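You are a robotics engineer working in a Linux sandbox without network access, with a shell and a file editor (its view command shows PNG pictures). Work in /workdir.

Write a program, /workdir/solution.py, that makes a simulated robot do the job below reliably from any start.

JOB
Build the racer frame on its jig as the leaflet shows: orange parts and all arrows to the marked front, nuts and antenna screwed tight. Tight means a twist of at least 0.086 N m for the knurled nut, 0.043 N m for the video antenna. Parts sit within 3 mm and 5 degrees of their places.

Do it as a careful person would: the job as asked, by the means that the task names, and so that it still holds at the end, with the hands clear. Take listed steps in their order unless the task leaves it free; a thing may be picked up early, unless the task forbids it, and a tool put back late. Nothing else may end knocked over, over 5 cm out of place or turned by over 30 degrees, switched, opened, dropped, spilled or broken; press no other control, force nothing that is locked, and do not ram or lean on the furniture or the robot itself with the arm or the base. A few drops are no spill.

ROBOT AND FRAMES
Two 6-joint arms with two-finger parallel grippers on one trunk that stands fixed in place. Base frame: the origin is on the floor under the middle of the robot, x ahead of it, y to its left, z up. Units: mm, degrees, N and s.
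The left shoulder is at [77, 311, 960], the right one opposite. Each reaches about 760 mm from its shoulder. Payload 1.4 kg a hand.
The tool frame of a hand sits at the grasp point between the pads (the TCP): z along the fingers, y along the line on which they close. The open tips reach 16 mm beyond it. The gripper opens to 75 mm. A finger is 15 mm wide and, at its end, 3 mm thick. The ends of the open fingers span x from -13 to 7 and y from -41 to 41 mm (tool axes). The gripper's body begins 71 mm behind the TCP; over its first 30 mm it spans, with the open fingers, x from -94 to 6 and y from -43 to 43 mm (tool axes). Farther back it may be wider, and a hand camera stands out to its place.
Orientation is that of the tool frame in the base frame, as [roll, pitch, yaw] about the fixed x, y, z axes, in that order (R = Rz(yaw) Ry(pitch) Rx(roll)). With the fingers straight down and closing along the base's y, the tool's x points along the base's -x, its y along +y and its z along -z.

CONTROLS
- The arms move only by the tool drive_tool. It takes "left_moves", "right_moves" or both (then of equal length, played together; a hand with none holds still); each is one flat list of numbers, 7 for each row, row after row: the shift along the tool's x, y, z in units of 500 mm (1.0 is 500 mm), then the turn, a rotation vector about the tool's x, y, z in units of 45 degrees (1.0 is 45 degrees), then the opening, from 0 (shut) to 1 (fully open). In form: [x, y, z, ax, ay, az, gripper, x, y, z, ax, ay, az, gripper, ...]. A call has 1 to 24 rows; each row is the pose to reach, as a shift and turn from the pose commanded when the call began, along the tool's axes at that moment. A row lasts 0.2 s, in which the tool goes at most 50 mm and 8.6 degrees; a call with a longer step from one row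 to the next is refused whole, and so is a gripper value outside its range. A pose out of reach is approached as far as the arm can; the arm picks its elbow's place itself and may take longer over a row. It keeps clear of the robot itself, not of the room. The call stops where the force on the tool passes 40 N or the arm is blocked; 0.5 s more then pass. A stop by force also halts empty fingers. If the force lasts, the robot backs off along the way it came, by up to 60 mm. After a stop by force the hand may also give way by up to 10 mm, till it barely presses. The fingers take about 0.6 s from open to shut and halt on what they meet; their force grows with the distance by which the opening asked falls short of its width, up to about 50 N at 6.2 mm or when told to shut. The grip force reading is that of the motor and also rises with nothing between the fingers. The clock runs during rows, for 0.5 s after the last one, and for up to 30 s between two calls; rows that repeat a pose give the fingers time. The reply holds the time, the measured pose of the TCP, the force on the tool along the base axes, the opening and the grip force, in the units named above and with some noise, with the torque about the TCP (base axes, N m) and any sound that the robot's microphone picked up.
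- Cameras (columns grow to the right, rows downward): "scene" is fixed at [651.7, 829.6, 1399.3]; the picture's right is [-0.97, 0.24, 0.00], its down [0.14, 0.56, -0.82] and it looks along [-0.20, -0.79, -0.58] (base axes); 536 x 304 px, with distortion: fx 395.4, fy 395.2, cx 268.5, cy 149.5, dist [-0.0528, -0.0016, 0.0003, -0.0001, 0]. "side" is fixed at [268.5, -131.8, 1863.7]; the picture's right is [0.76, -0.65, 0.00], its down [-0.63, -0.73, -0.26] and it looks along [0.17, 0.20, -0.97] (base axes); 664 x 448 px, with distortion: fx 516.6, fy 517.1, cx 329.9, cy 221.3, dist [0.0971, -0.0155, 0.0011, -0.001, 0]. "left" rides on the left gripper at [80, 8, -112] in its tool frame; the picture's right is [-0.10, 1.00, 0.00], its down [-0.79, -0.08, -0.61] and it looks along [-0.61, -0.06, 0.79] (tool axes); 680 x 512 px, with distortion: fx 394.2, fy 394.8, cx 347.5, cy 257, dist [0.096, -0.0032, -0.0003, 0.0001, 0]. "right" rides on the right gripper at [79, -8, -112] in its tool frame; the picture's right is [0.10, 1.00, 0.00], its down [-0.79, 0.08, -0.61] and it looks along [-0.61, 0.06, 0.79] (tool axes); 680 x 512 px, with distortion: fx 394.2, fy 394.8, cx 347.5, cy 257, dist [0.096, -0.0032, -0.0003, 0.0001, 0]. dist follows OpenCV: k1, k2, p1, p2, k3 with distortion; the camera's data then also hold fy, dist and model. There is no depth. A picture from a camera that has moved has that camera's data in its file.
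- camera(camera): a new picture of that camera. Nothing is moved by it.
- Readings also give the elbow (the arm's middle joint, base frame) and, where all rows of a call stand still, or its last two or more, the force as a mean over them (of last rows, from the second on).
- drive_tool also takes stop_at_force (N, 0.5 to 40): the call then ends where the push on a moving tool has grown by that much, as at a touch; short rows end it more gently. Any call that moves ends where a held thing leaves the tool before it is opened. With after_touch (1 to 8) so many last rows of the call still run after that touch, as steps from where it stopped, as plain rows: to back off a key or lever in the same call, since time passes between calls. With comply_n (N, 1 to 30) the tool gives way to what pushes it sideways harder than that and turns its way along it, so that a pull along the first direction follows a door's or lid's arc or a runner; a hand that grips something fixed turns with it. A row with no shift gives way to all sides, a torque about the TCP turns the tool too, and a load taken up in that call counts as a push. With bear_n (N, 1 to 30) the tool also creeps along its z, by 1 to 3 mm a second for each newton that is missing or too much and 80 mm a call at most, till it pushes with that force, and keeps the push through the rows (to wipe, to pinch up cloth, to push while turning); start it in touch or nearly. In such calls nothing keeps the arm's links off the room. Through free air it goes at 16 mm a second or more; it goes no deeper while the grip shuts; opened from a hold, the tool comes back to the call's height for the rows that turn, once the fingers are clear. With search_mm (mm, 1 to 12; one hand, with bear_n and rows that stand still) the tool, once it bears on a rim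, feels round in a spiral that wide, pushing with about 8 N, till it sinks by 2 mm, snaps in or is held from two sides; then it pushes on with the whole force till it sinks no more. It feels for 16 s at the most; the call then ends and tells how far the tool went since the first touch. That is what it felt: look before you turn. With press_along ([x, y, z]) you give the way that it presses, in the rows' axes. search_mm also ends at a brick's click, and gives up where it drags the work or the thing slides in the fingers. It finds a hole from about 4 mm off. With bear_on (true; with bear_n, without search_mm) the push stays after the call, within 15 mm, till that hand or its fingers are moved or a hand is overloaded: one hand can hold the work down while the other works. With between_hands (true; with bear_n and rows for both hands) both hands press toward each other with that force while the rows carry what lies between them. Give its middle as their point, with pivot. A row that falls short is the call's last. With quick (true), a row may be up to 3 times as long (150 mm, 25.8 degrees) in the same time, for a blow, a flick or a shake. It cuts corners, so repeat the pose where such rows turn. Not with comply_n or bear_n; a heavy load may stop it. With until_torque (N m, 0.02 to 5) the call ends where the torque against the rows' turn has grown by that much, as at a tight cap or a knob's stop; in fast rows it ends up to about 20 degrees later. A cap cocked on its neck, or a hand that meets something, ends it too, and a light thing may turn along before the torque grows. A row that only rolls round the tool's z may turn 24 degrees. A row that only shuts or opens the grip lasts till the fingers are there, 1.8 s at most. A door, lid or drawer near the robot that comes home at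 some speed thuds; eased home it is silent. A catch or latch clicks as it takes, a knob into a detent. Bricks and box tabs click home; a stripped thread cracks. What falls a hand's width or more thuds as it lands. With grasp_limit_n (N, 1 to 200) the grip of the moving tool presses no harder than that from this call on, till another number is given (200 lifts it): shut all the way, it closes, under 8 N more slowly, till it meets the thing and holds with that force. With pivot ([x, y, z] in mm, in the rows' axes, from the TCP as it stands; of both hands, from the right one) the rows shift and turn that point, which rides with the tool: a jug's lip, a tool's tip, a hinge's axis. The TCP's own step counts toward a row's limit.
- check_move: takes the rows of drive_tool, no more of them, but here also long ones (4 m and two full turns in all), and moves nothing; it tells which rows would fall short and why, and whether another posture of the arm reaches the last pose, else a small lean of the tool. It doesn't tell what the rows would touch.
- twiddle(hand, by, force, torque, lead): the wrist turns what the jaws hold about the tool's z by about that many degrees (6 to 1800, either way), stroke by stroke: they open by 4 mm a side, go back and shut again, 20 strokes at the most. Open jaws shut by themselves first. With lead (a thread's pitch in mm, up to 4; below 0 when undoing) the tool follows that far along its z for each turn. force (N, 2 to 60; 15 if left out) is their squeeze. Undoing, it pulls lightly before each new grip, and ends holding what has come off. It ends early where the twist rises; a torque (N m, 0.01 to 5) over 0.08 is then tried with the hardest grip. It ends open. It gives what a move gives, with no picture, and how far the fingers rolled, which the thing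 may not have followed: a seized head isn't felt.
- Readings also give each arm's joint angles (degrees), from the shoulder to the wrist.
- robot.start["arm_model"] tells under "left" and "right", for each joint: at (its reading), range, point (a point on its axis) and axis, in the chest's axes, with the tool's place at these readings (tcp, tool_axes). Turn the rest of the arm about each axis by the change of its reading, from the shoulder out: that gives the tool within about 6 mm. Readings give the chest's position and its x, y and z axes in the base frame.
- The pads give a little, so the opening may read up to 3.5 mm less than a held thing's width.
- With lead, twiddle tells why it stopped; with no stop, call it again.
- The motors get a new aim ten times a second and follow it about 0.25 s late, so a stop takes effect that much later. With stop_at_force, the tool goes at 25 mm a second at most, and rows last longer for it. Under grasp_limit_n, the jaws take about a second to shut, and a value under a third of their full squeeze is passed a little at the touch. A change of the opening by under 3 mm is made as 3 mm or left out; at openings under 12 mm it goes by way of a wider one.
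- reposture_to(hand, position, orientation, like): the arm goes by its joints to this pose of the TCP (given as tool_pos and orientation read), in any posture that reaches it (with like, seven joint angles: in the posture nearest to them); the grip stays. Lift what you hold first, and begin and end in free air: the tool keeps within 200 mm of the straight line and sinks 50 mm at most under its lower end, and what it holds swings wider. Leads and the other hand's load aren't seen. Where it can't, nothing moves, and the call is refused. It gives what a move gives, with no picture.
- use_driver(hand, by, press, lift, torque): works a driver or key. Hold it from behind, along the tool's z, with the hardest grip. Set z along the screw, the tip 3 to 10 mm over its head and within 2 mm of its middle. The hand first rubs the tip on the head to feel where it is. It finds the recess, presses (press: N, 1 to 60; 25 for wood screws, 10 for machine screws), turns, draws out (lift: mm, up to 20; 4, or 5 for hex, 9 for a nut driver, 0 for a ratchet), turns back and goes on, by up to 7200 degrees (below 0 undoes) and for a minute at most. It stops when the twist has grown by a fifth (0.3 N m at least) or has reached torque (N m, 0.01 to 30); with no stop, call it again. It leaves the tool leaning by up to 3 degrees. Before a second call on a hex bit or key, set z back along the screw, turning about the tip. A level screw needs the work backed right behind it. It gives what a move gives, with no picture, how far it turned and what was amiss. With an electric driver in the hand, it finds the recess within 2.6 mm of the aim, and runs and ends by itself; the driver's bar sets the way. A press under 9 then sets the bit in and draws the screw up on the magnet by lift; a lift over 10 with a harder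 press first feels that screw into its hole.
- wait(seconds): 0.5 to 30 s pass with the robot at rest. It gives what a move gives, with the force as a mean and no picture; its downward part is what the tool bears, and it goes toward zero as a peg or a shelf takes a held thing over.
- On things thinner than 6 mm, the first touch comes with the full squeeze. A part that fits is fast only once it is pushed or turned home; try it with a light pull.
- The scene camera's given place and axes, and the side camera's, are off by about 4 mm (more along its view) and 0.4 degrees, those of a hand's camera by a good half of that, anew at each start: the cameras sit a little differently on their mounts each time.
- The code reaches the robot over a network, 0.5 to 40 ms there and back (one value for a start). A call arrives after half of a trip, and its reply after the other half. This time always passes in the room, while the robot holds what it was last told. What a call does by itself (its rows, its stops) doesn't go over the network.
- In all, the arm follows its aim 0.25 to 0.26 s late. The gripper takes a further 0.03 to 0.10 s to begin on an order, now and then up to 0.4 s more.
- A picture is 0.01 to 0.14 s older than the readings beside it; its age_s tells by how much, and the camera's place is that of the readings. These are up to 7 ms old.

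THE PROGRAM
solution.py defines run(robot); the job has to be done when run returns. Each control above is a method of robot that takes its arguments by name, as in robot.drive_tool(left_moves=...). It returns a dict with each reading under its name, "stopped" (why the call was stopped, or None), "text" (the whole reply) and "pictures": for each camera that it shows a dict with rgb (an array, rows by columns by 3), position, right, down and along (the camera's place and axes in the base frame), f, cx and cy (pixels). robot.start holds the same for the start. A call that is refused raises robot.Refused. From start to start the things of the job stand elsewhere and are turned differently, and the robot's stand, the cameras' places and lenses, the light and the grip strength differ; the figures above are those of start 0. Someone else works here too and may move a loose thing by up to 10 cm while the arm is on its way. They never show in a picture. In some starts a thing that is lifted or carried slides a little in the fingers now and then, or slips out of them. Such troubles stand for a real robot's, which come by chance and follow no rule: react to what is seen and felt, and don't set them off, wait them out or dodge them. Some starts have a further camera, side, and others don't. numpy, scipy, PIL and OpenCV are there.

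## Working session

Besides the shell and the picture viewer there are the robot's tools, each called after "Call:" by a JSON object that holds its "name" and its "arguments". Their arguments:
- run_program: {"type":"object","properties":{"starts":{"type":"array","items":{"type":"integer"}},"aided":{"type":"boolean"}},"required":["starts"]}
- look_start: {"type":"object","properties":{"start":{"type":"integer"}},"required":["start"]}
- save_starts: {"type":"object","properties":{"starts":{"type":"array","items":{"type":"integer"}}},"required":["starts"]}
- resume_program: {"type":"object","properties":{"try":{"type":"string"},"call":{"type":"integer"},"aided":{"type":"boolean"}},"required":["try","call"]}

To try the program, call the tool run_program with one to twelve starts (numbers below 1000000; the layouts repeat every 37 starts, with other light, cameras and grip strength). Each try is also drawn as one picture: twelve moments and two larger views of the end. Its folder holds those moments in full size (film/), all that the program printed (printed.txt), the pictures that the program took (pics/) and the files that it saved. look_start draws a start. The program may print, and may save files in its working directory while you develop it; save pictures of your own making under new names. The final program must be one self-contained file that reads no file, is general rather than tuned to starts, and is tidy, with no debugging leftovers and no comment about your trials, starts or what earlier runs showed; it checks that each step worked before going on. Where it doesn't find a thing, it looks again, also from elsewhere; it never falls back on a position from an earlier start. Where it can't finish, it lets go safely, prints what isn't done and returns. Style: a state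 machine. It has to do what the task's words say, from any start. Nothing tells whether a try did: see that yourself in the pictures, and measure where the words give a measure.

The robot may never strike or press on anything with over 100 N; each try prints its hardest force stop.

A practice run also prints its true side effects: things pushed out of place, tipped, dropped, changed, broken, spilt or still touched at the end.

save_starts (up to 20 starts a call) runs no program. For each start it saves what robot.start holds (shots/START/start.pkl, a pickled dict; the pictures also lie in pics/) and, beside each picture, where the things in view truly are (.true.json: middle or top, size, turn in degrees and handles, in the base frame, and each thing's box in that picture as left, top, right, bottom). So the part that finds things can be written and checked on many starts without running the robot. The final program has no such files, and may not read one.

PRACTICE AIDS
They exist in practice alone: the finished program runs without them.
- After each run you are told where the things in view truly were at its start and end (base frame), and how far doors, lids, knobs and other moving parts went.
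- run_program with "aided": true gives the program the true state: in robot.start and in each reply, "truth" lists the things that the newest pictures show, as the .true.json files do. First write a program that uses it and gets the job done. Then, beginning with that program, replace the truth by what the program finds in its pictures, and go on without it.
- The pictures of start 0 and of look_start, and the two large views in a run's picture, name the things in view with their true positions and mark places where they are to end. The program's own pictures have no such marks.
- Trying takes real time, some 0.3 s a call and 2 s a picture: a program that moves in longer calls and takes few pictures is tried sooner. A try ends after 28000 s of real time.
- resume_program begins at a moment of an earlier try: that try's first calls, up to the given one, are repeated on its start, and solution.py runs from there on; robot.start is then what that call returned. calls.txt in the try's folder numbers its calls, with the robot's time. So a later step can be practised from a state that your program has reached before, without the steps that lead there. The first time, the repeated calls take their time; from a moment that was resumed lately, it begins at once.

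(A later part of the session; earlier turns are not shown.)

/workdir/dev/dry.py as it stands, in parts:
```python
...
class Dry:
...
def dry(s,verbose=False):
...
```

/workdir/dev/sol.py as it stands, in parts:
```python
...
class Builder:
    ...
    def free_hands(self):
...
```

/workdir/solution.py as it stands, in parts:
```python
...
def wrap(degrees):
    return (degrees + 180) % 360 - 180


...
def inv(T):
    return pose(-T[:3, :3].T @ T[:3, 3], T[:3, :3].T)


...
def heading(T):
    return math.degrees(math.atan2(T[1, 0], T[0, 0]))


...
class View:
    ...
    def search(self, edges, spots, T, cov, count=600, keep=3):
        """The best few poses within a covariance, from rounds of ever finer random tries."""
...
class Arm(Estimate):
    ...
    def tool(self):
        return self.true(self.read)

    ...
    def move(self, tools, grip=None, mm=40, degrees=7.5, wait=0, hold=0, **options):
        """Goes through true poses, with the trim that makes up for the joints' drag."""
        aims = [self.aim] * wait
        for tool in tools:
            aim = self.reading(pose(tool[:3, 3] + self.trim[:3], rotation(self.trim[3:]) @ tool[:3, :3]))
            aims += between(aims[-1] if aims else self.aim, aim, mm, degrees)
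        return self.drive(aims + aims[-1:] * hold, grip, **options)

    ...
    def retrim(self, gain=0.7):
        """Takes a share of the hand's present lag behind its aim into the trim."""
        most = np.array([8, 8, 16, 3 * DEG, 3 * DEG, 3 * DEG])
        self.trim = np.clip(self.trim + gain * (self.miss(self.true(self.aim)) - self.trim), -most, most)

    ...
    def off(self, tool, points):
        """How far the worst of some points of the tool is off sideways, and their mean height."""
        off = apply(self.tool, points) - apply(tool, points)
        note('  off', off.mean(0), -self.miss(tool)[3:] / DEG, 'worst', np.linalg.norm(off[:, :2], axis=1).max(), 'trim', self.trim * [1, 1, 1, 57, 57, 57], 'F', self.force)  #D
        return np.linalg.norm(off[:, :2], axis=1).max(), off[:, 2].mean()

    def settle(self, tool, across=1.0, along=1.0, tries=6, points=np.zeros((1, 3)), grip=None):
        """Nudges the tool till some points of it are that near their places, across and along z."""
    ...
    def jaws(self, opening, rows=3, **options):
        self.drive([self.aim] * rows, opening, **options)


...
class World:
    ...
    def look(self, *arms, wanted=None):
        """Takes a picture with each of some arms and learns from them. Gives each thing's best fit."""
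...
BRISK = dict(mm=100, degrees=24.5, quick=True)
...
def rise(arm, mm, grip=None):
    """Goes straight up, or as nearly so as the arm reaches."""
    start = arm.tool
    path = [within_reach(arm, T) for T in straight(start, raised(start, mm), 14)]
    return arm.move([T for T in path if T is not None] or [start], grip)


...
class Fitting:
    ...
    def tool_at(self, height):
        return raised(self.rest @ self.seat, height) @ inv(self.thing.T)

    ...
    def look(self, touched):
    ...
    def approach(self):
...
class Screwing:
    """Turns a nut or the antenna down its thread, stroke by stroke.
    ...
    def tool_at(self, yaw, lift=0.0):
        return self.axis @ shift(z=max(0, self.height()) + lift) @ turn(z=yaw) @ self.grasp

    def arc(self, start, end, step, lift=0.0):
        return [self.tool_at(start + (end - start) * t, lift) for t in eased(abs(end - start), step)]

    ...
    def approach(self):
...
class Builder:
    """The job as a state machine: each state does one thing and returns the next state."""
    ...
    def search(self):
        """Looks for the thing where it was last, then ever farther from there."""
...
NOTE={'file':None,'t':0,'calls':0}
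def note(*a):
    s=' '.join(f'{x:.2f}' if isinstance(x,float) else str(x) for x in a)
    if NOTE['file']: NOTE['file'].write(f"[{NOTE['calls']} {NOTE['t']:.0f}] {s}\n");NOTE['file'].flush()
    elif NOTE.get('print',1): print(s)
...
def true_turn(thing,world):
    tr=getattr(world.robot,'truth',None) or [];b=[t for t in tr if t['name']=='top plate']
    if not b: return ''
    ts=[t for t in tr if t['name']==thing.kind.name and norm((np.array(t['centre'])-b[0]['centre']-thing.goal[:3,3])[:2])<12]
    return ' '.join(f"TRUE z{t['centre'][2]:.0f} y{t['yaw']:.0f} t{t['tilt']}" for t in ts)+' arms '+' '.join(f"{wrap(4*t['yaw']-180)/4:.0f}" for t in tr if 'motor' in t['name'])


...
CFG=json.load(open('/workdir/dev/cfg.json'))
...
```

```bash
cd /workdir; df -h . | tail -1; du -sh runs; cat > dev/x_cal.py <<'E'

def _go(S,cur,yaw):
    arm=S.arm
    if abs(cur-yaw)>2: arm.move(S.arc(cur,yaw,20),S.opening,wait=1,**BRISK)
    else: arm.jaws(S.opening)
    side,h=arm.off(S.tool_at(yaw),S.contact);arm.retrim(0.4)
    if side>2 or abs(h)>2: arm.settle(S.tool_at(yaw),1.6,1.6,2,S.contact)
def _yaw(S):
    import re
    m=re.search(r' y(-?\d+) ',true_turn(S.thing,S.world));return int(m[1]) if m else None
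def _st(S,tag,a,b,pace,sq,**stop):
    arm=S.arm;trim=arm.trim
    if abs(S.at-a)>2: _go(S,S.at,a)
    t0=arm.torque.copy()
    ok=arm.move(S.arc(a,b,pace),0,wait=1,grasp_limit_n=sq,**BRISK,**stop);mid=(a+b)/2
    yaw=mid+wrap(heading(arm.tool@inv(S.tool_at(mid))));why=arm.stop;op=arm.opening;t1=arm.torque.copy();gf=arm.squeeze
    arm.trim=trim;_go(S,yaw,a);S.at=a
    S.look();y=_yaw(S);d=wrap(y-S.y) if y is not None and S.y is not None else 0
    S.y=y if y is not None else S.y;S.sum+=d
    note('CAL',S.thing.kind.name[:5],tag,'sq',sq,'tq',float(stop.get('until_torque',0)),'hand',round(yaw-a),'thing',d,'sum',S.sum,'Tz',float(t1[2]-t0[2]),'open',op,'gf',gf,why[:22])
    return 'torque' in why,d
def calibrate(b,thing):
    S=Screwing(b.world,thing);S.approach();S.at=S.first;S.look();S.y=_yaw(S);S.sum=0
    nut=thing.kind.name[0]=='k';hard=45 if nut else 30;k=1 if nut else 0.55
    F,L=S.first,max(S.last,S.first-90)
    for tq in (0.04,0.07,0.1,0.14,0.2,0.3):
        _st(S,'break',L,L+30,4,hard,until_torque=tq*k)
        if S.sum>12: break
    for _ in range(4):
        if S.sum<70: _st(S,'loosen',L,min(F,L+90-S.sum),12,hard)
    for tq in (0.04,0.06,0.09,0.12,0.16,0.22):
        for _ in range(4):
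            if _st(S,'ramp',F,max(L,F-50),4,hard,until_torque=max(.02,tq*k))[0]: break
    for _ in range(4):
        if S.sum<30: _st(S,'loosen',L,min(F,L+50-S.sum),12,hard)
    for sq in (6,10,15,22,30,42,55):
        for _ in range(2):
            if _st(S,'slip',F,max(L,F-80),8,sq)[1]>-40: break
    rise(S.arm,30)
_finish=Builder.finish
def finish(self):
    _finish(self)
    if self.steps: return
    note('JOB DONE');print('job done at',NOTE['t'])
    st=int(os.getcwd().split('start')[1]);k=CFG['cal'].get(str(st))
    if k is None: return
    try: calibrate(self,self.world.built[k])
    except Trouble as e: note('CAL trouble',e)
    self.free_hands();_finish(self)
Builder.finish=finish
E
cat > dev/cfg.json <<'E'
{"max_wall":9000,"cal":{"76":-1,"78":-2,"81":-1,"82":-2,"83":-3,"86":-1,"87":-4,"89":-1,"94":-2,"98":-1,"100":-5,"101":-1}}
E
python3 dev/build.py hook x_cal; python3 -c "import ast;ast.parse(open('solution.py').read())"; cat dev/build.py
```

```text
/dev/vda        252G   14G   68G  17% /
12G	runs
import glob,sys
src=''.join(open(f).read() for f in sorted(glob.glob('/workdir/src/*.py')))
hooks=open('/workdir/dev/note.py').read()
open('/workdir/dev/sol.py','w').write(src+hooks)
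if sys.argv[1:]==['final']:
    open('/workdir/solution.py','w').write(''.join(l for l in src.splitlines(True) if not l.rstrip().endswith('#D')))
elif len(sys.argv)>1:
    open('/workdir/solution.py','w').write(src+hooks+''.join('\n\n'+open(f'/workdir/dev/{n}.py').read() for n in sys.argv[1:]))
```

```bash
cd /workdir/dev; cat > /tmp/dcal.py <<'E'
import sys;sys.path.insert(0,'/workdir/dev')
import dry,sol,os
from dry import *
ns=sol.__dict__;ns['os']=os;ns['CFG']={'cal':{}}
src=open('/workdir/dev/x_cal.py').read().split('_finish=Builder.finish')[0]
exec(src,ns)
B=[]
_f=sol.Builder.finish
def fin(self):
    _f(self)
    for k in(-1,-2):
        self.thing=self.world.built[k];ns['calibrate'](self,self.thing)
sol.Builder.finish=fin
o=sol.note
def nt(*a):
    if a[0]=='CAL': print(*a)
sol.note=nt
_d=Dry.drive_tool
def dt(s,**k):
    if k.get('until_torque') and len(k.get('left_moves',k.get('right_moves')))<49: k.pop('until_torque')
    return _d(s,**k)
Dry.drive_tool=dt
dry(16)
E
timeout 500 python3 /tmp/dcal.py 2>&1 | awk 'NR%6==1 || /start|Error|File/' | tail -30
```

```text
CAL video break sq 30 tq 0.022000000000000002 hand 13 thing 0 sum 0 Tz 0.0 open 15.600000000000001 gf 0 torque
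CAL video loosen sq 30 tq 0.0 hand 90 thing 0 sum 0 Tz 0.0 open 15.600000000000001 gf 0 
CAL video ramp sq 30 tq 0.0495 hand -7 thing 0 sum 0 Tz 0.0 open 15.600000000000001 gf 0 torque
CAL video loosen sq 30 tq 0.0 hand 50 thing 0 sum 0 Tz 0.0 open 15.600000000000001 gf 0 
CAL video slip sq 30 tq 0.0 hand -80 thing 0 sum 0 Tz 0.0 open 15.600000000000001 gf 0 
CAL knurl break sq 45 tq 0.14 hand 13 thing 0 sum 0 Tz 0.0 open 14 gf 0 torque
CAL knurl loosen sq 45 tq 0.0 hand 90 thing 0 sum 0 Tz 0.0 open 14 gf 0 
CAL knurl ramp sq 45 tq 0.22 hand -9 thing 0 sum 0 Tz 0.0 open 14 gf 0 torque
CAL knurl slip sq 10 tq 0.0 hand -80 thing 0 sum 0 Tz 0.0 open 14 gf 0 
start 16 missing [] left 0 sim 1695 cpu 47 calls 547 picks 0
```

Call:
{"name": "run_program", "arguments": {"starts": [76,78,81,82,83,86,87,89,94,98,100,101], "aided": true}}

```text
start 76: the program ran to its end; ended at 2672 s after 1626 calls; force stops 0; side effects: none; picture: runs/027_start76/film.png
truly, at the start (base frame, mm): orange motor arm middle [462.0, 162.0, 769.0], turned -90.0 degrees; orange motor arm middle [590.0, 162.0, 769.0], turned -90.0 degrees; blue motor arm middle [526.0, 162.0, 769.0], turned -90.0 degrees; blue motor arm middle [654.0, 162.0, 769.0], turned -90.0 degrees; arm clamp middle [643.0, -238.0, 750.0], turned -90.0 degrees; speed controller middle [553.0, -238.0, 752.0], turned 0.0 degrees; flight controller middle [553.0, -314.0, 752.0], turned -90.0 degrees; camera cage middle [394.0, -240.0, 751.0], turned -152.0 degrees; tail mount middle [380.0, -330.0, 749.0], turned -115.0 degrees; top plate middle [643.0, -342.0, 751.0], turned -90.0 degrees; knurled nut middle [443.0, 6.0, 746.0], turned -90.0 degrees; knurled nut middle [438.0, -33.0, 746.0],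 turned 6.0 degrees; knurled nut middle [443.0, -102.0, 746.0], turned -90.0 degrees; knurled nut middle [426.0, -170.0, 746.0], turned -123.0 degrees; video antenna middle [553.0, -375.0, 768.0], turned -90.0 degrees; frame building board middle [558.0, -75.0, 745.0], turned -90.0 degrees
truly, at the end (base frame, mm): orange motor arm middle [536.0, -126.0, 781.0], turned -135.0 degrees; orange motor arm middle [537.0, -23.0, 781.0], turned 134.0 degrees; blue motor arm middle [639.0, -126.0, 781.0], turned -45.0 degrees; blue motor arm middle [639.0, -24.0, 781.0], turned 45.0 degrees; arm clamp middle [588.0, -74.0, 767.0], turned -90.0 degrees; speed controller middle [587.0, -74.0, 772.0], turned -90.0 degrees; flight controller middle [588.0, -75.0, 780.0], turned -90.0 degrees; camera cage middle [540.0, -74.0, 777.0], turned -90.0 degrees; tail mount middle [634.0, -75.0, 781.0], turned -91.0 degrees; top plate middle [588.0, -74.0, 794.0], turned -90.0 degrees; knurled nut middle [560.0, -47.0, 799.0], turned -173.0 degrees; knurled nut middle [616.0, -47.0, 799.0], turned 6.0 degrees; knurled nut middle [615.0, -103.0, 799.0], turned -91.0 degrees; knurled nut middle [559.0, -103.0, 799.0], turned -88.0 degrees; video antenna middle [649.0, -76.0, 821.0], turned 14.0 degrees; power plug middle [640.0, 466.0, 736.0], turned -90.0 degrees
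Not done: video antenna
steps left 1

start 78: the program ran to its end; ended at 2833 s after 1560 calls; force stops 0; side effects: none; picture: runs/027_start78/film.png
truly, at the start (base frame, mm): orange motor arm middle [362.0, 262.0, 769.0], turned -90.0 degrees; orange motor arm middle [490.0, 262.0, 769.0], turned -90.0 degrees; blue motor arm middle [426.0, 262.0, 769.0], turned -90.0 degrees; blue motor arm middle [554.0, 262.0, 769.0], turned -90.0 degrees; arm clamp middle [543.0, -138.0, 750.0], turned -90.0 degrees; speed controller middle [453.0, -138.0, 752.0], turned 0.0 degrees; flight controller middle [453.0, -214.0, 752.0], turned -90.0 degrees; camera cage middle [364.0, -144.0, 756.0], turned 106.0 degrees; tail mount middle [332.0, -294.0, 760.0], turned -127.0 degrees; top plate middle [543.0, -242.0, 751.0], turned -90.0 degrees; knurled nut middle [343.0, 106.0, 746.0], turned -90.0 degrees; knurled nut middle [362.0, 49.0, 746.0], turned -36.0 degrees; knurled nut middle [343.0, -2.0, 746.0], turned -90.0 degrees; knurled nut middle [343.0, -56.0, 746.0], turned -90.0 degrees; video antenna middle [453.0, -275.0, 768.0], turned -90.0 degrees; power plug middle [540.0, 566.0, 736.0], turned -90.0 degrees
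truly, at the end (base frame, mm): orange motor arm middle [436.0, -25.0, 781.0], turned -137.0 degrees; orange motor arm middle [438.0, 78.0, 781.0], turned 132.0 degrees; blue motor arm middle [538.0, 77.0, 781.0], turned 47.0 degrees; blue motor arm middle [540.0, -25.0, 781.0], turned -44.0 degrees; arm clamp middle [488.0, 25.0, 767.0], turned -90.0 degrees; speed controller middle [488.0, 25.0, 772.0], turned -90.0 degrees; flight controller middle [488.0, 25.0, 780.0], turned -90.0 degrees; camera cage middle [440.0, 26.0, 777.0], turned -90.0 degrees; tail mount middle [534.0, 25.0, 781.0], turned -91.0 degrees; top plate middle [488.0, 25.0, 794.0], turned -90.0 degrees; knurled nut middle [460.0, 53.0, 799.0], turned -99.0 degrees; knurled nut middle [516.0, 53.0, 799.0], turned 57.0 degrees; knurled nut middle [516.0, -3.0, 799.0], turned -119.0 degrees; knurled nut middle [460.0, -3.0, 799.0], turned 144.0 degrees; video antenna middle [549.0, 24.0, 821.0], turned 44.0 degrees; power plug middle [540.0, 566.0, 736.0], turned -90.0 degrees
Not done: video antenna
steps left 1

start 81: the program ran to its end; ended at 2988 s after 1682 calls; force stops 0; side effects: none; picture: runs/027_start81/film.png
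truly, at the start (base frame, mm): orange motor arm middle [462.0, 262.0, 769.0], turned -90.0 degrees; orange motor arm middle [590.0, 262.0, 769.0], turned -90.0 degrees; blue motor arm middle [526.0, 262.0, 769.0], turned -90.0 degrees; blue motor arm middle [654.0, 262.0, 769.0], turned -90.0 degrees; arm clamp middle [643.0, -138.0, 750.0], turned -90.0 degrees; speed controller middle [553.0, -138.0, 752.0], turned 0.0 degrees; flight controller middle [553.0, -214.0, 752.0], turned -90.0 degrees; camera cage middle [443.0, -137.0, 756.0], turned 75.0 degrees; tail mount middle [440.0, -313.0, 760.0], turned 72.0 degrees; top plate middle [643.0, -242.0, 751.0], turned -90.0 degrees; knurled nut middle [443.0, 106.0, 746.0], turned -90.0 degrees; knurled nut middle [454.0, 36.0, 746.0], turned -23.0 degrees; knurled nut middle [443.0, -2.0, 746.0], turned -90.0 degrees; knurled nut middle [443.0, -56.0, 746.0], turned -90.0 degrees; video antenna middle [553.0, -275.0, 768.0], turned -90.0 degrees; frame building board middle [558.0, 25.0, 745.0], turned -90.0 degrees
truly, at the end (base frame, mm): orange motor arm middle [536.0, -27.0, 781.0], turned -135.0 degrees; orange motor arm middle [538.0, 77.0, 781.0], turned 133.0 degrees; blue motor arm middle [639.0, 76.0, 781.0], turned 45.0 degrees; blue motor arm middle [640.0, -25.0, 781.0], turned -42.0 degrees; arm clamp middle [588.0, 25.0, 767.0], turned -90.0 degrees; speed controller middle [587.0, 25.0, 772.0], turned -90.0 degrees; flight controller middle [587.0, 25.0, 780.0], turned -90.0 degrees; camera cage middle [541.0, 25.0, 777.0], turned -90.0 degrees; tail mount middle [634.0, 25.0, 781.0], turned -91.0 degrees; top plate middle [588.0, 25.0, 794.0], turned -90.0 degrees; knurled nut middle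 [560.0, 53.0, 799.0], turned -79.0 degrees; knurled nut middle [616.0, 53.0, 799.0], turned -22.0 degrees; knurled nut middle [616.0, -3.0, 799.0], turned -159.0 degrees; knurled nut middle [560.0, -3.0, 799.0], turned -12.0 degrees; video antenna middle [649.0, 24.0, 821.0], turned -91.0 degrees; bottom plate middle [588.0, 25.0, 781.0], turned -90.0 degrees
halted
steps left 1

start 82: the program ran to its end; ended at 2908 s after 1632 calls; force stops 0; side effects: none; picture: runs/027_start82/film.png
truly, at the start (base frame, mm): orange motor arm middle [412.0, 212.0, 769.0], turned -90.0 degrees; orange motor arm middle [540.0, 212.0, 769.0], turned -90.0 degrees; blue motor arm middle [476.0, 212.0, 769.0], turned -90.0 degrees; blue motor arm middle [604.0, 212.0, 769.0], turned -90.0 degrees; arm clamp middle [593.0, -188.0, 750.0], turned -90.0 degrees; speed controller middle [503.0, -188.0, 752.0], turned 0.0 degrees; flight controller middle [503.0, -264.0, 752.0], turned -90.0 degrees; camera cage middle [428.0, -204.0, 756.0], turned 136.0 degrees; tail mount middle [378.0, -302.0, 760.0], turned -150.0 degrees; top plate middle [593.0, -292.0, 751.0], turned -90.0 degrees; knurled nut middle [393.0, 56.0, 746.0], turned -90.0 degrees; knurled nut middle [409.0, -9.0, 746.0], turned -162.0 degrees; knurled nut middle [411.0, -61.0, 746.0], turned 171.0 degrees; knurled nut middle [393.0, -106.0, 746.0], turned -90.0 degrees; video antenna middle [503.0, -325.0, 768.0], turned -90.0 degrees; bottom plate middle [538.0, -25.0, 781.0], turned -90.0 degrees
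truly, at the end (base frame, mm): orange motor arm middle [486.0, -76.0, 781.0], turned -135.0 degrees; orange motor arm middle [488.0, 28.0, 781.0], turned 132.0 degrees; blue motor arm middle [588.0, 27.0, 781.0], turned 46.0 degrees; blue motor arm middle [590.0, -75.0, 781.0], turned -43.0 degrees; arm clamp middle [538.0, -25.0, 767.0], turned -90.0 degrees; speed controller middle [538.0, -25.0, 772.0], turned -90.0 degrees; flight controller middle [537.0, -25.0, 780.0], turned -90.0 degrees; camera cage middle [490.0, -24.0, 777.0], turned -90.0 degrees; tail mount middle [584.0, -25.0, 781.0], turned -91.0 degrees; top plate middle [537.0, -25.0, 794.0], turned -90.0 degrees; knurled nut middle [510.0, 3.0, 799.0], turned -102.0 degrees; knurled nut middle [566.0, 3.0, 799.0], turned -39.0 degrees; knurled nut middle [566.0, -53.0, 799.0], turned 155.0 degrees; knurled nut middle [510.0, -53.0, 799.0], turned -163.0 degrees; video antenna middle [599.0, -26.0, 821.0], turned -91.0 degrees; bottom plate middle [538.0, -25.0, 781.0], turned -90.0 degrees
halted
steps left 1

start 83: the program ran to its end; ended at 2646 s after 1477 calls; force stops 0; side effects: none; picture: runs/027_start83/film.png
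truly, at the start (base frame, mm): orange motor arm middle [462.0, 212.0, 769.0], turned -90.0 degrees; orange motor arm middle [590.0, 212.0, 769.0], turned -90.0 degrees; blue motor arm middle [526.0, 212.0, 769.0], turned -90.0 degrees; blue motor arm middle [654.0, 212.0, 769.0], turned -90.0 degrees; arm clamp middle [643.0, -188.0, 750.0], turned -90.0 degrees; speed controller middle [553.0, -188.0, 752.0], turned 0.0 degrees; flight controller middle [553.0, -264.0, 752.0], turned -90.0 degrees; camera cage middle [412.0, -212.0, 756.0], turned -151.0 degrees; tail mount middle [436.0, -341.0, 760.0], turned 139.0 degrees; top plate middle [643.0, -292.0, 751.0], turned -90.0 degrees; knurled nut middle [426.0, 52.0, 746.0], turned 95.0 degrees; knurled nut middle [443.0, 2.0, 746.0], turned -90.0 degrees; knurled nut middle [443.0, -52.0, 746.0], turned -90.0 degrees; knurled nut middle [443.0, -106.0, 746.0], turned -90.0 degrees; video antenna middle [553.0, -325.0, 768.0], turned -90.0 degrees; frame building board middle [558.0, -25.0, 745.0], turned -90.0 degrees
truly, at the end (base frame, mm): orange motor arm middle [536.0, -76.0, 781.0], turned -134.0 degrees; orange motor arm middle [537.0, 28.0, 781.0], turned 134.0 degrees; blue motor arm middle [639.0, -75.0, 781.0], turned -44.0 degrees; blue motor arm middle [639.0, 27.0, 781.0], turned 45.0 degrees; arm clamp middle [588.0, -25.0, 767.0], turned -90.0 degrees; speed controller middle [587.0, -24.0, 772.0], turned -90.0 degrees; flight controller middle [587.0, -24.0, 780.0], turned -90.0 degrees; camera cage middle [540.0, -25.0, 777.0], turned -90.0 degrees; tail mount middle [634.0, -25.0, 781.0], turned -91.0 degrees; top plate middle [588.0, -24.0, 794.0], turned -90.0 degrees; knurled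 nut middle [560.0, 3.0, 799.0], turned 128.0 degrees; knurled nut middle [616.0, 3.0, 799.0], turned 136.0 degrees; knurled nut middle [616.0, -53.0, 799.0], turned -69.0 degrees; knurled nut middle [560.0, -53.0, 799.0], turned -125.0 degrees; video antenna middle [649.0, -25.0, 821.0], turned -46.0 degrees; bottom plate middle [588.0, -25.0, 781.0], turned -90.0 degrees
halted
steps left 1

start 86: the program ran to its end; ended at 2115 s after 1334 calls; force stops 0; side effects: none; picture: runs/027_start86/film.png
truly, at the start (base frame, mm): orange motor arm middle [362.0, 262.0, 769.0], turned -90.0 degrees; orange motor arm middle [490.0, 262.0, 769.0], turned -90.0 degrees; blue motor arm middle [426.0, 262.0, 769.0], turned -90.0 degrees; blue motor arm middle [554.0, 262.0, 769.0], turned -90.0 degrees; arm clamp middle [543.0, -138.0, 750.0], turned -90.0 degrees; speed controller middle [453.0, -138.0, 752.0], turned 0.0 degrees; flight controller middle [453.0, -214.0, 752.0], turned -90.0 degrees; camera cage middle [371.0, -122.0, 756.0], turned -95.0 degrees; tail mount middle [361.0, -223.0, 760.0], turned -130.0 degrees; top plate middle [543.0, -242.0, 751.0], turned -90.0 degrees; knurled nut middle [343.0, 106.0, 746.0], turned -90.0 degrees; knurled nut middle [343.0, 52.0, 746.0], turned -90.0 degrees; knurled nut middle [358.0, 9.0, 746.0], turned 148.0 degrees; knurled nut middle [343.0, -56.0, 746.0], turned -90.0 degrees; video antenna middle [448.0, -291.0, 749.0], turned -2.0 degrees; power plug middle [540.0, 566.0, 736.0], turned -90.0 degrees
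truly, at the end (base frame, mm): orange motor arm middle [436.0, -24.0, 781.0], turned -137.0 degrees; orange motor arm middle [438.0, 77.0, 781.0], turned 133.0 degrees; blue motor arm middle [540.0, 76.0, 781.0], turned 45.0 degrees; blue motor arm middle [538.0, -27.0, 781.0], turned -46.0 degrees; arm clamp middle [488.0, 25.0, 767.0], turned -91.0 degrees; speed controller middle [488.0, 25.0, 772.0], turned -90.0 degrees; flight controller middle [488.0, 25.0, 780.0], turned -90.0 degrees; camera cage middle [440.0, 26.0, 777.0], turned -91.0 degrees; tail mount middle [534.0, 25.0, 781.0], turned -91.0 degrees; top plate middle [488.0, 25.0, 794.0], turned -90.0 degrees; knurled nut middle [460.0, -3.0, 799.0], turned -73.0 degrees; knurled nut middle [460.0, 53.0, 799.0], turned -33.0 degrees; knurled nut middle [516.0, 53.0, 799.0], turned -128.0 degrees; knurled nut middle [516.0, -3.0, 799.0], turned 12.0 degrees; video antenna middle [549.0, 24.0, 821.0], turned 44.0 degrees; power plug middle [540.0, 566.0, 736.0], turned -90.0 degrees
job done at 1951.3
steps left 0

start 87: the program ran to its end; ended at 1968 s after 1288 calls; force stops 0; side effects: fr base was pushed out of place; picture: runs/027_start87/film.png
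truly, at the start (base frame, mm): orange motor arm middle [412.0, 162.0, 769.0], turned -90.0 degrees; orange motor arm middle [540.0, 162.0, 769.0], turned -90.0 degrees; blue motor arm middle [476.0, 162.0, 769.0], turned -90.0 degrees; blue motor arm middle [604.0, 162.0, 769.0], turned -90.0 degrees; arm clamp middle [593.0, -238.0, 750.0], turned -90.0 degrees; speed controller middle [503.0, -238.0, 752.0], turned 0.0 degrees; flight controller middle [503.0, -314.0, 752.0], turned -90.0 degrees; camera cage middle [393.0, -235.0, 756.0], turned -171.0 degrees; tail mount middle [591.0, -442.0, 749.0], turned 34.0 degrees; top plate middle [593.0, -342.0, 751.0], turned -90.0 degrees; knurled nut middle [393.0, 6.0, 746.0], turned -90.0 degrees; knurled nut middle [393.0, -48.0, 746.0], turned -90.0 degrees; knurled nut middle [393.0, -102.0, 746.0], turned -90.0 degrees; knurled nut middle [393.0, -156.0, 746.0], turned -90.0 degrees; video antenna middle [503.0, -375.0, 768.0], turned -90.0 degrees; power plug middle [590.0, 466.0, 736.0], turned -90.0 degrees
truly, at the end (base frame, mm): orange motor arm middle [531.0, -189.0, 773.0], turned -69.0 degrees; orange motor arm middle [438.0, -144.0, 776.0], turned -162.0 degrees; blue motor arm middle [482.0, -54.0, 784.0], turned 110.0 degrees; blue motor arm middle [574.0, -96.0, 781.0], turned 21.0 degrees; arm clamp middle [506.0, -120.0, 765.0], turned -25.0 degrees; speed controller middle [506.0, -120.0, 770.0], turned -25.0 degrees; flight controller middle [506.0, -122.0, 777.0], turned -25.0 degrees; camera cage middle [486.0, -163.0, 770.0], turned -25.0 degrees; tail mount middle [525.0, -79.0, 782.0], turned -25.0 degrees; top plate middle [506.0, -122.0, 791.0], turned -25.0 degrees; knurled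 nut middle [469.0, -136.0, 795.0], turned -147.0 degrees; knurled nut middle [492.0, -86.0, 799.0], turned -88.0 degrees; knurled nut middle [543.0, -109.0, 798.0], turned 93.0 degrees; knurled nut middle [520.0, -160.0, 793.0], turned -53.0 degrees; video antenna middle [532.0, -70.0, 823.0], turned 96.0 degrees; power plug middle [590.0, 466.0, 736.0], turned -90.0 degrees
job done at 1858.5
steps left 0

start 89: the program ran to its end; ended at 1932 s after 1180 calls; force stops 0; side effects: none; picture: runs/027_start89/film.png
truly, at the start (base frame, mm): orange motor arm middle [362.0, 162.0, 769.0], turned -90.0 degrees; orange motor arm middle [490.0, 162.0, 769.0], turned -90.0 degrees; blue motor arm middle [426.0, 162.0, 769.0], turned -90.0 degrees; blue motor arm middle [554.0, 162.0, 769.0], turned -90.0 degrees; arm clamp middle [543.0, -238.0, 750.0], turned -90.0 degrees; speed controller middle [453.0, -238.0, 752.0], turned 0.0 degrees; flight controller middle [453.0, -314.0, 752.0], turned -90.0 degrees; camera cage middle [365.0, -231.0, 756.0], turned 63.0 degrees; tail mount middle [338.0, -395.0, 760.0], turned -26.0 degrees; top plate middle [543.0, -342.0, 751.0], turned -90.0 degrees; knurled nut middle [361.0, 19.0, 746.0], turned -57.0 degrees; knurled nut middle [343.0, -48.0, 746.0], turned -90.0 degrees; knurled nut middle [343.0, -102.0, 746.0], turned -90.0 degrees; knurled nut middle [362.0, -148.0, 746.0], turned 81.0 degrees; video antenna middle [465.0, -355.0, 749.0], turned 140.0 degrees; bottom plate middle [488.0, -75.0, 781.0], turned -90.0 degrees
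truly, at the end (base frame, mm): orange motor arm middle [437.0, -126.0, 781.0], turned -136.0 degrees; orange motor arm middle [437.0, -23.0, 781.0], turned 134.0 degrees; blue motor arm middle [538.0, -23.0, 781.0], turned 46.0 degrees; blue motor arm middle [540.0, -126.0, 781.0], turned -44.0 degrees; arm clamp middle [488.0, -75.0, 767.0], turned -91.0 degrees; speed controller middle [487.0, -74.0, 772.0], turned -90.0 degrees; flight controller middle [487.0, -75.0, 780.0], turned -90.0 degrees; camera cage middle [440.0, -74.0, 777.0], turned -91.0 degrees; tail mount middle [534.0, -76.0, 781.0], turned -92.0 degrees; top plate middle [488.0, -75.0, 794.0], turned -91.0 degrees; knurled nut middle [516.0, -47.0, 799.0], turned -84.0 degrees; knurled nut middle [460.0, -47.0, 799.0], turned -145.0 degrees; knurled nut middle [460.0, -103.0, 799.0], turned 164.0 degrees; knurled nut middle [516.0, -103.0, 799.0], turned -27.0 degrees; video antenna middle [549.0, -76.0, 821.0], turned -167.0 degrees; power plug middle [540.0, 466.0, 736.0], turned -90.0 degrees
job done at 1757.7
steps left 0

start 94: the program ran to its end; ended at 2738 s after 1559 calls; force stops 0; side effects: none; picture: runs/027_start94/film.png
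truly, at the start (base frame, mm): orange motor arm middle [462.0, 262.0, 769.0], turned -90.0 degrees; orange motor arm middle [590.0, 262.0, 769.0], turned -90.0 degrees; blue motor arm middle [526.0, 262.0, 769.0], turned -90.0 degrees; blue motor arm middle [654.0, 262.0, 769.0], turned -90.0 degrees; arm clamp middle [643.0, -138.0, 750.0], turned -90.0 degrees; speed controller middle [553.0, -138.0, 752.0], turned 0.0 degrees; flight controller middle [553.0, -214.0, 752.0], turned -90.0 degrees; camera cage middle [412.0, -136.0, 756.0], turned 48.0 degrees; tail mount middle [431.0, -250.0, 760.0], turned -51.0 degrees; top plate middle [643.0, -242.0, 751.0], turned -90.0 degrees; knurled nut middle [443.0, 106.0, 746.0], turned -90.0 degrees; knurled nut middle [459.0, 57.0, 746.0], turned 122.0 degrees; knurled nut middle [443.0, -2.0, 746.0], turned -90.0 degrees; knurled nut middle [453.0, -36.0, 746.0], turned 110.0 degrees; video antenna middle [537.0, -293.0, 749.0], turned -53.0 degrees; frame building board middle [558.0, 25.0, 745.0], turned -90.0 degrees
truly, at the end (base frame, mm): orange motor arm middle [536.0, -26.0, 781.0], turned -135.0 degrees; orange motor arm middle [538.0, 78.0, 781.0], turned 132.0 degrees; blue motor arm middle [639.0, 75.0, 781.0], turned 44.0 degrees; blue motor arm middle [640.0, -25.0, 781.0], turned -43.0 degrees; arm clamp middle [588.0, 25.0, 767.0], turned -91.0 degrees; speed controller middle [587.0, 25.0, 772.0], turned -90.0 degrees; flight controller middle [587.0, 25.0, 780.0], turned -90.0 degrees; camera cage middle [540.0, 25.0, 777.0], turned -90.0 degrees; tail mount middle [634.0, 24.0, 781.0], turned -91.0 degrees; top plate middle [587.0, 25.0, 794.0], turned -90.0 degrees; knurled nut middle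 [560.0, 53.0, 799.0], turned -101.0 degrees; knurled nut middle [616.0, 53.0, 799.0], turned 111.0 degrees; knurled nut middle [559.0, -3.0, 799.0], turned -88.0 degrees; knurled nut middle [615.0, -3.0, 799.0], turned 107.0 degrees; video antenna middle [649.0, 24.0, 821.0], turned 146.0 degrees; bottom plate middle [588.0, 25.0, 781.0], turned -90.0 degrees
halted
steps left 1

start 98: the program ran to its end; ended at 1892 s after 1189 calls; force stops 0; side effects: none; picture: runs/027_start98/film.png
truly, at the start (base frame, mm): orange motor arm middle [312.0, 262.0, 769.0], turned -90.0 degrees; orange motor arm middle [440.0, 262.0, 769.0], turned -90.0 degrees; blue motor arm middle [376.0, 262.0, 769.0], turned -90.0 degrees; blue motor arm middle [504.0, 262.0, 769.0], turned -90.0 degrees; arm clamp middle [493.0, -138.0, 750.0], turned -90.0 degrees; speed controller middle [403.0, -138.0, 752.0], turned 0.0 degrees; flight controller middle [403.0, -214.0, 752.0], turned -90.0 degrees; camera cage middle [300.0, -137.0, 756.0], turned 152.0 degrees; tail mount middle [290.0, -306.0, 760.0], turned -143.0 degrees; top plate middle [493.0, -242.0, 751.0], turned -90.0 degrees; knurled nut middle [293.0, 106.0, 746.0], turned -90.0 degrees; knurled nut middle [293.0, 52.0, 746.0], turned -90.0 degrees; knurled nut middle [305.0, -11.0, 746.0], turned -124.0 degrees; knurled nut middle [293.0, -56.0, 746.0], turned -90.0 degrees; video antenna middle [390.0, -256.0, 749.0], turned 27.0 degrees; bottom plate middle [438.0, 25.0, 781.0], turned -90.0 degrees
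truly, at the end (base frame, mm): orange motor arm middle [386.0, -25.0, 781.0], turned -136.0 degrees; orange motor arm middle [388.0, 78.0, 781.0], turned 132.0 degrees; blue motor arm middle [489.0, 75.0, 781.0], turned 44.0 degrees; blue motor arm middle [490.0, -25.0, 781.0], turned -42.0 degrees; arm clamp middle [438.0, 25.0, 767.0], turned -91.0 degrees; speed controller middle [438.0, 25.0, 772.0], turned -90.0 degrees; flight controller middle [438.0, 25.0, 780.0], turned -90.0 degrees; camera cage middle [390.0, 26.0, 777.0], turned -91.0 degrees; tail mount middle [484.0, 25.0, 781.0], turned -91.0 degrees; top plate middle [437.0, 26.0, 794.0], turned -90.0 degrees; knurled nut middle [410.0, 53.0, 799.0], turned -38.0 degrees; knurled nut middle [466.0, 53.0, 799.0], turned -16.0 degrees; knurled nut middle [465.0, -3.0, 799.0], turned -30.0 degrees; knurled nut middle [409.0, -3.0, 799.0], turned -44.0 degrees; video antenna middle [499.0, 24.0, 821.0], turned -61.0 degrees; power plug middle [490.0, 566.0, 736.0], turned -90.0 degrees
job done at 1709.0
steps left 0

start 100: the program ran to its end; ended at 2868 s after 1783 calls; force stops 0; side effects: none; picture: runs/027_start100/film.png
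truly, at the start (base frame, mm): orange motor arm middle [462.0, 112.0, 769.0], turned -90.0 degrees; orange motor arm middle [590.0, 112.0, 769.0], turned -90.0 degrees; blue motor arm middle [526.0, 112.0, 769.0], turned -90.0 degrees; blue motor arm middle [654.0, 112.0, 769.0], turned -90.0 degrees; arm clamp middle [643.0, -288.0, 750.0], turned -90.0 degrees; speed controller middle [553.0, -288.0, 752.0], turned 0.0 degrees; flight controller middle [553.0, -364.0, 752.0], turned -90.0 degrees; camera cage middle [411.0, -267.0, 756.0], turned -161.0 degrees; tail mount middle [477.0, -425.0, 760.0], turned -30.0 degrees; top plate middle [643.0, -392.0, 751.0], turned -90.0 degrees; knurled nut middle [443.0, -44.0, 746.0], turned -90.0 degrees; knurled nut middle [461.0, -102.0, 746.0], turned -116.0 degrees; knurled nut middle [443.0, -152.0, 746.0], turned -90.0 degrees; knurled nut middle [443.0, -206.0, 746.0], turned -90.0 degrees; video antenna middle [553.0, -425.0, 768.0], turned -90.0 degrees; bottom plate middle [588.0, -125.0, 781.0], turned -90.0 degrees
truly, at the end (base frame, mm): orange motor arm middle [537.0, -176.0, 781.0], turned -135.0 degrees; orange motor arm middle [538.0, -72.0, 781.0], turned 132.0 degrees; blue motor arm middle [638.0, -73.0, 781.0], turned 48.0 degrees; blue motor arm middle [640.0, -176.0, 781.0], turned -45.0 degrees; arm clamp middle [588.0, -125.0, 767.0], turned -90.0 degrees; speed controller middle [588.0, -125.0, 772.0], turned -90.0 degrees; flight controller middle [588.0, -125.0, 780.0], turned -90.0 degrees; camera cage middle [541.0, -124.0, 777.0], turned -90.0 degrees; tail mount middle [634.0, -126.0, 781.0], turned -91.0 degrees; top plate middle [588.0, -125.0, 794.0], turned -90.0 degrees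; knurled nut middle [560.0, -97.0, 799.0], turned -154.0 degrees; knurled nut middle [616.0, -97.0, 799.0], turned -42.0 degrees; knurled nut middle [616.0, -153.0, 799.0], turned -17.0 degrees; knurled nut middle [560.0, -153.0, 799.0], turned -78.0 degrees; video antenna middle [649.0, -126.0, 821.0], turned 14.0 degrees; power plug middle [640.0, 416.0, 736.0], turned -90.0 degrees
Not done: video antenna
steps left 1

start 101: the program ran to its end; ended at 887 s after 675 calls; force stops 0; side effects: none; picture: runs/027_start101/film.png
truly, at the start (base frame, mm): orange motor arm middle [312.0, 262.0, 769.0], turned -90.0 degrees; orange motor arm middle [440.0, 262.0, 769.0], turned -90.0 degrees; blue motor arm middle [376.0, 262.0, 769.0], turned -90.0 degrees; blue motor arm middle [504.0, 262.0, 769.0], turned -90.0 degrees; arm clamp middle [493.0, -138.0, 750.0], turned -90.0 degrees; speed controller middle [403.0, -138.0, 752.0], turned 0.0 degrees; flight controller middle [403.0, -214.0, 752.0], turned -90.0 degrees; camera cage middle [313.0, -131.0, 756.0], turned 167.0 degrees; tail mount middle [285.0, -278.0, 760.0], turned 97.0 degrees; top plate middle [493.0, -242.0, 751.0], turned -90.0 degrees; knurled nut middle [293.0, 106.0, 746.0], turned -90.0 degrees; knurled nut middle [293.0, 52.0, 746.0], turned -90.0 degrees; knurled nut middle [293.0, -2.0, 746.0], turned -90.0 degrees; knurled nut middle [293.0, -56.0, 746.0], turned -90.0 degrees; video antenna middle [403.0, -275.0, 768.0], turned -90.0 degrees; bottom plate middle [438.0, 25.0, 781.0], turned -90.0 degrees
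truly, at the end (base frame, mm): orange motor arm middle [386.0, -26.0, 781.0], turned -135.0 degrees; orange motor arm middle [386.0, 77.0, 781.0], turned 135.0 degrees; blue motor arm middle [488.0, 77.0, 781.0], turned 45.0 degrees; blue motor arm middle [489.0, -26.0, 781.0], turned -45.0 degrees; arm clamp middle [438.0, 25.0, 767.0], turned -90.0 degrees; speed controller middle [438.0, 26.0, 772.0], turned -90.0 degrees; flight controller middle [437.0, 25.0, 780.0], turned -90.0 degrees; camera cage middle [313.0, -131.0, 756.0], turned 167.0 degrees; tail mount middle [285.0, -278.0, 760.0], turned 97.0 degrees; top plate middle [493.0, -242.0, 751.0], turned -90.0 degrees; knurled nut middle [293.0, 106.0, 746.0], turned -90.0 degrees; knurled nut middle [293.0, 52.0, 746.0], turned -90.0 degrees; knurled nut middle [293.0, -2.0, 746.0], turned -90.0 degrees; knurled nut middle [293.0, -56.0, 746.0], turned -90.0 degrees; video antenna middle [403.0, -275.0, 768.0], turned -90.0 degrees; power plug middle [490.0, 566.0, 736.0], turned -90.0 degrees
Not done: tail mount, camera cage, top plate, knurled nut, knurled nut, knurled nut, knurled nut, video antenna
steps left 8
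```

```bash
cd /workdir; for s in 76 78 81 82 83 86 87 89 94 98 100 101; do echo "== $s"; grep -h "TROUBLE" runs/027_start$s/log.txt | cut -c1-120 | awk '{k=$0; sub(/^\[[0-9 ]*\] /,"",k); if(k!=p){if(p!="")print f, "x" n; n=0; f=$0}; n++; p=k} END{if(p!="")print f,"x" n}'; grep -c crack runs/027_start$s/log.txt; done
```

```text
== 76
[52 92] TROUBLE the hand was stopped on its way x1
[1197 1792] TROUBLE the video antenna is not tight on its seat x10
0
== 78
[906 1397] TROUBLE the fingers lost the knurled nut x1
[1073 1744] TROUBLE the video antenna is not tight on its seat x10
0
== 81
[1323 2258] TROUBLE the video antenna is not tight on its seat x8
0
== 82
[1125 1803] TROUBLE the video antenna is not tight on its seat x10
0
== 83
[54 98] TROUBLE the hand was stopped on its way x1
[695 883] TROUBLE the knurled nut or the frame has left its place x1
[1225 2075] TROUBLE the video antenna is not tight on its seat x7
0
== 86
[672 853] TROUBLE the fingers lost the knurled nut x2
[753 1026] TROUBLE the knurled nut or the frame has left its place x1
[851 1224] TROUBLE the fingers lost the knurled nut x2
[1140 1769] TROUBLE the fingers lost the video antenna x3
0
== 87
[243 282] TROUBLE the orange motor arm does not go onto its pins x1
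0
== 89
[249 264] TROUBLE the orange motor arm does not go onto its pins x1
[777 1040] TROUBLE the fingers lost the knurled nut x2
0
== 94
[458 517] TROUBLE the tail mount is out of reach of its pins in this grasp x1
[1244 2002] TROUBLE the video antenna is not tight on its seat x8
0
== 98
[957 1438] TROUBLE the fingers lost the knurled nut x1
0
== 100
[743 827] TROUBLE the fingers lost the knurled nut x1
[1311 1861] TROUBLE the video antenna is not tight on its seat x10
0
== 101
[341 389] TROUBLE the orange motor arm does not go onto its pins x2
0
```

```bash
cd /workdir; for s in 86 87 89 98; do echo "== $s"; grep -h "CAL" runs/027_start$s/log.txt | cut -c1-130|sed 's/^\[[0-9 ]*\] CAL //'; done
```

```text
== 86
video break sq 30 tq 0.02 hand 1 thing 0 sum 0 Tz 0.02 open 15.60 gf 26.90 stopped in row 4 (left
video break sq 30 tq 0.04 hand 0 thing 1 sum 1 Tz 0.02 open 15.60 gf 27.80 stopped in row 4 (left
video break sq 30 tq 0.06 hand 1 thing 0 sum 1 Tz 0.03 open 15.60 gf 26.90 stopped in row 5 (left
video break sq 30 tq 0.08 hand 30 thing 29 sum 30 Tz -0.01 open 15.60 gf 27.30 
video loosen sq 30 tq 0.00 hand 59 thing 59 sum 89 Tz -0.04 open 15.60 gf 27.60 
video ramp sq 30 tq 0.02 hand 0 thing 6 sum 95 Tz -0.01 open 15.60 gf 26.90 stopped in row 1 (left
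video ramp sq 30 tq 0.03 hand 0 thing 0 sum 95 Tz -0.04 open 15.60 gf 26.70 stopped in row 3 (left
video ramp sq 30 tq 0.05 hand -49 thing -49 sum 46 Tz 0.02 open 15.60 gf 27.40 
video ramp sq 30 tq 0.05 hand -29 thing -29 sum 17 Tz -0.05 open 15.60 gf 27.60 stopped in row 15 (lef
video ramp sq 30 tq 0.07 hand -24 thing -16 sum 1 Tz 0.03 open 15.60 gf 26.70 stopped in row 15 (lef
video ramp sq 30 tq 0.09 hand 0 thing 0 sum 1 Tz -0.02 open 15.60 gf 28.10 stopped in row 4 (left
video ramp sq 30 tq 0.12 hand -1 thing -1 sum 0 Tz -0.02 open 15.60 gf 28.00 stopped in row 5 (left
video loosen sq 30 tq 0.00 hand 50 thing 50 sum 50 Tz -0.02 open 15.60 gf 27.20 
video slip sq 6 tq 0.00 hand -80 thing -45 sum 5 Tz 0.02 open 16.30 gf 4.50 
video slip sq 6 tq 0.00 hand -79 thing -5 sum 0 Tz 0.04 open 16.00 gf 6.10 
video slip sq 10 tq 0.00 hand -79 thing 0 sum 0 Tz 0.16 open 16.00 gf 10.60 
video slip sq 15 tq 0.00 hand -79 thing 0 sum 0 Tz 0.13 open 15.60 gf 10.00 
trouble the video antenna or the frame has left its place
== 87
knurl break sq 45 tq 0.04 hand 1 thing 2 sum 2 Tz -0.02 open 12.90 gf 39.80 stopped in row 4 (righ
knurl break sq 45 tq 0.07 hand 1 thing 1 sum 3 Tz -0.03 open 12.90 gf 40.90 stopped in row 4 (righ
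knurl break sq 45 tq 0.10 hand 14 thing 15 sum 18 Tz -0.03 open 12.90 gf 40.00 stopped in row 9 (righ
knurl loosen sq 45 tq 0.00 hand 72 thing 0 sum 18 Tz -0.03 open 12.90 gf 58.10 
knurl loosen sq 45 tq 0.00 hand 72 thing 0 sum 18 Tz -0.08 open 13.30 gf 43.10 
knurl loosen sq 45 tq 0.00 hand 71 thing 0 sum 18 Tz -0.03 open 13.70 gf 43.30 
knurl loosen sq 45 tq 0.00 hand 72 thing 0 sum 18 Tz -0.03 open 12.90 gf 40.00 
knurl ramp sq 45 tq 0.04 hand -1 thing 0 sum 18 Tz 0.29 open 0.80 gf 0.00 stopped in row 4 (righ
knurl ramp sq 45 tq 0.06 hand -50 thing 0 sum 18 Tz 0.02 open 0.00 gf 45.50 
trouble the knurled nut or the frame has left its place
== 89
video break sq 30 tq 0.02 hand 1 thing 0 sum 0 Tz 0.04 open 15.40 gf 29.00 stopped in row 4 (righ
video break sq 30 tq 0.04 hand 1 thing 1 sum 1 Tz 0.05 open 15.40 gf 29.40 stopped in row 4 (righ
video break sq 30 tq 0.06 hand 29 thing 27 sum 28 Tz -0.06 open 15.40 gf 30.20 stopped in row 13 (rig
video loosen sq 30 tq 0.00 hand 62 thing 62 sum 90 Tz -0.05 open 15.40 gf 29.20 
video ramp sq 30 tq 0.02 hand -50 thing -50 sum 40 Tz 0.04 open 15.40 gf 29.70 
video ramp sq 30 tq 0.02 hand -21 thing -21 sum 19 Tz -0.05 open 15.40 gf 28.90 stopped in row 12 (rig
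video ramp sq 30 tq 0.03 hand -2 thing -2 sum 17 Tz -0.03 open 15.40 gf 29.90 stopped in row 5 (righ
video ramp sq 30 tq 0.05 hand -1 thing 0 sum 17 Tz -0.03 open 15.70 gf 25.20 stopped in row 4 (righ
video ramp sq 30 tq 0.07 hand -48 thing -18 sum -1 Tz 0.16 open 15.40 gf 29.40 
video ramp sq 30 tq 0.07 hand 0 thing 0 sum -1 Tz -0.01 open 15.40 gf 29.90 stopped in row 4 (righ
video ramp sq 30 tq 0.09 hand 0 thing 0 sum -1 Tz -0.01 open 15.40 gf 29.60 stopped in row 4 (righ
video ramp sq 30 tq 0.12 hand 0 thing 0 sum -1 Tz 0.02 open 15.40 gf 30.10 stopped in row 5 (righ
video loosen sq 30 tq 0.00 hand 51 thing 51 sum 50 Tz -0.07 open 15.40 gf 25.90 
video slip sq 6 tq 0.00 hand -79 thing -51 sum -1 Tz 0.15 open 15.90 gf 7.60 
video slip sq 6 tq 0.00 hand -79 thing 0 sum -1 Tz 0.13 open 15.90 gf 7.70 
video slip sq 10 tq 0.00 hand -79 thing 0 sum -1 Tz 0.12 open 15.70 gf 11.60 
video slip sq 15 tq 0.00 hand -79 thing 0 sum -1 Tz 0.19 open 15.70 gf 15.20 
video slip sq 22 tq 0.00 hand -79 thing 0 sum -1 Tz 0.16 open 15.70 gf 17.90 
video slip sq 30 tq 0.00 hand -78 thing 0 sum -1 Tz 0.34 open 15.40 gf 29.70 
video slip sq 42 tq 0.00 hand -77 thing 0 sum -1 Tz 0.35 open 15.40 gf 34.70 
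video slip sq 55 tq 0.00 hand -76 thing 0 sum -1 Tz 0.58 open 15.10 gf 59.70 
== 98
video break sq 30 tq 0.02 hand 1 thing 0 sum 0 Tz 0.04 open 15.50 gf 26.60 stopped in row 3 (left
video break sq 30 tq 0.04 hand 1 thing 1 sum 1 Tz 0.05 open 15.50 gf 26.60 stopped in row 4 (left
video break sq 30 tq 0.06 hand 1 thing 0 sum 1 Tz 0.02 open 15.50 gf 26.80 stopped in row 4 (left
video break sq 30 tq 0.08 hand 1 thing 0 sum 1 Tz 0.07 open 15.50 gf 27.40 stopped in row 4 (left
video break sq 30 tq 0.11 hand 29 thing 28 sum 29 Tz -0.08 open 15.50 gf 27.40 
video loosen sq 30 tq 0.00 hand 61 thing 61 sum 90 Tz -0.01 open 15.50 gf 26.80 
video ramp sq 30 tq 0.02 hand -50 thing -49 sum 41 Tz 0.02 open 15.50 gf 26.70 
video ramp sq 30 tq 0.02 hand -4 thing -5 sum 36 Tz 0.00 open 15.50 gf 26.90 stopped in row 6 (left
video ramp sq 30 tq 0.03 hand -15 thing -16 sum 20 Tz -0.05 open 15.50 gf 27.30 stopped in row 10 (lef
video ramp sq 30 tq 0.05 hand -8 thing -8 sum 12 Tz 0.00 open 15.50 gf 27.00 stopped in row 8 (left
video ramp sq 30 tq 0.07 hand -9 thing -8 sum 4 Tz -0.01 open 15.80 gf 27.00 stopped in row 8 (left
video ramp sq 30 tq 0.09 hand -4 thing -4 sum 0 Tz 0.01 open 15.80 gf 25.90 stopped in row 8 (left
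video ramp sq 30 tq 0.12 hand -1 thing 0 sum 0 Tz -0.03 open 15.50 gf 26.60 stopped in row 4 (left
video loosen sq 30 tq 0.00 hand 50 thing 49 sum 49 Tz -0.01 open 15.50 gf 26.90 
video slip sq 6 tq 0.00 hand -79 thing -49 sum 0 Tz 0.05 open 15.80 gf 6.80 
video slip sq 6 tq 0.00 hand -80 thing 0 sum 0 Tz 0.10 open 16.20 gf 5.80 
video slip sq 10 tq 0.00 hand -79 thing -1 sum -1 Tz 0.17 open 15.80 gf 9.80 
video slip sq 15 tq 0.00 hand -79 thing 0 sum -1 Tz 0.10 open 15.80 gf 10.80 
video slip sq 22 tq 0.00 hand -78 thing 0 sum -1 Tz 0.15 open 15.80 gf 20.50 
video slip sq 30 tq 0.00 hand -78 thing 0 sum -1 Tz 0.21 open 15.50 gf 25.40 
video slip sq 42 tq 0.00 hand -78 thing 0 sum -1 Tz 0.29 open 15.10 gf 35.70 
video slip sq 55 tq 0.00 hand -77 thing 0 sum -1 Tz 0.33 open 15.10 gf 55.10 
```

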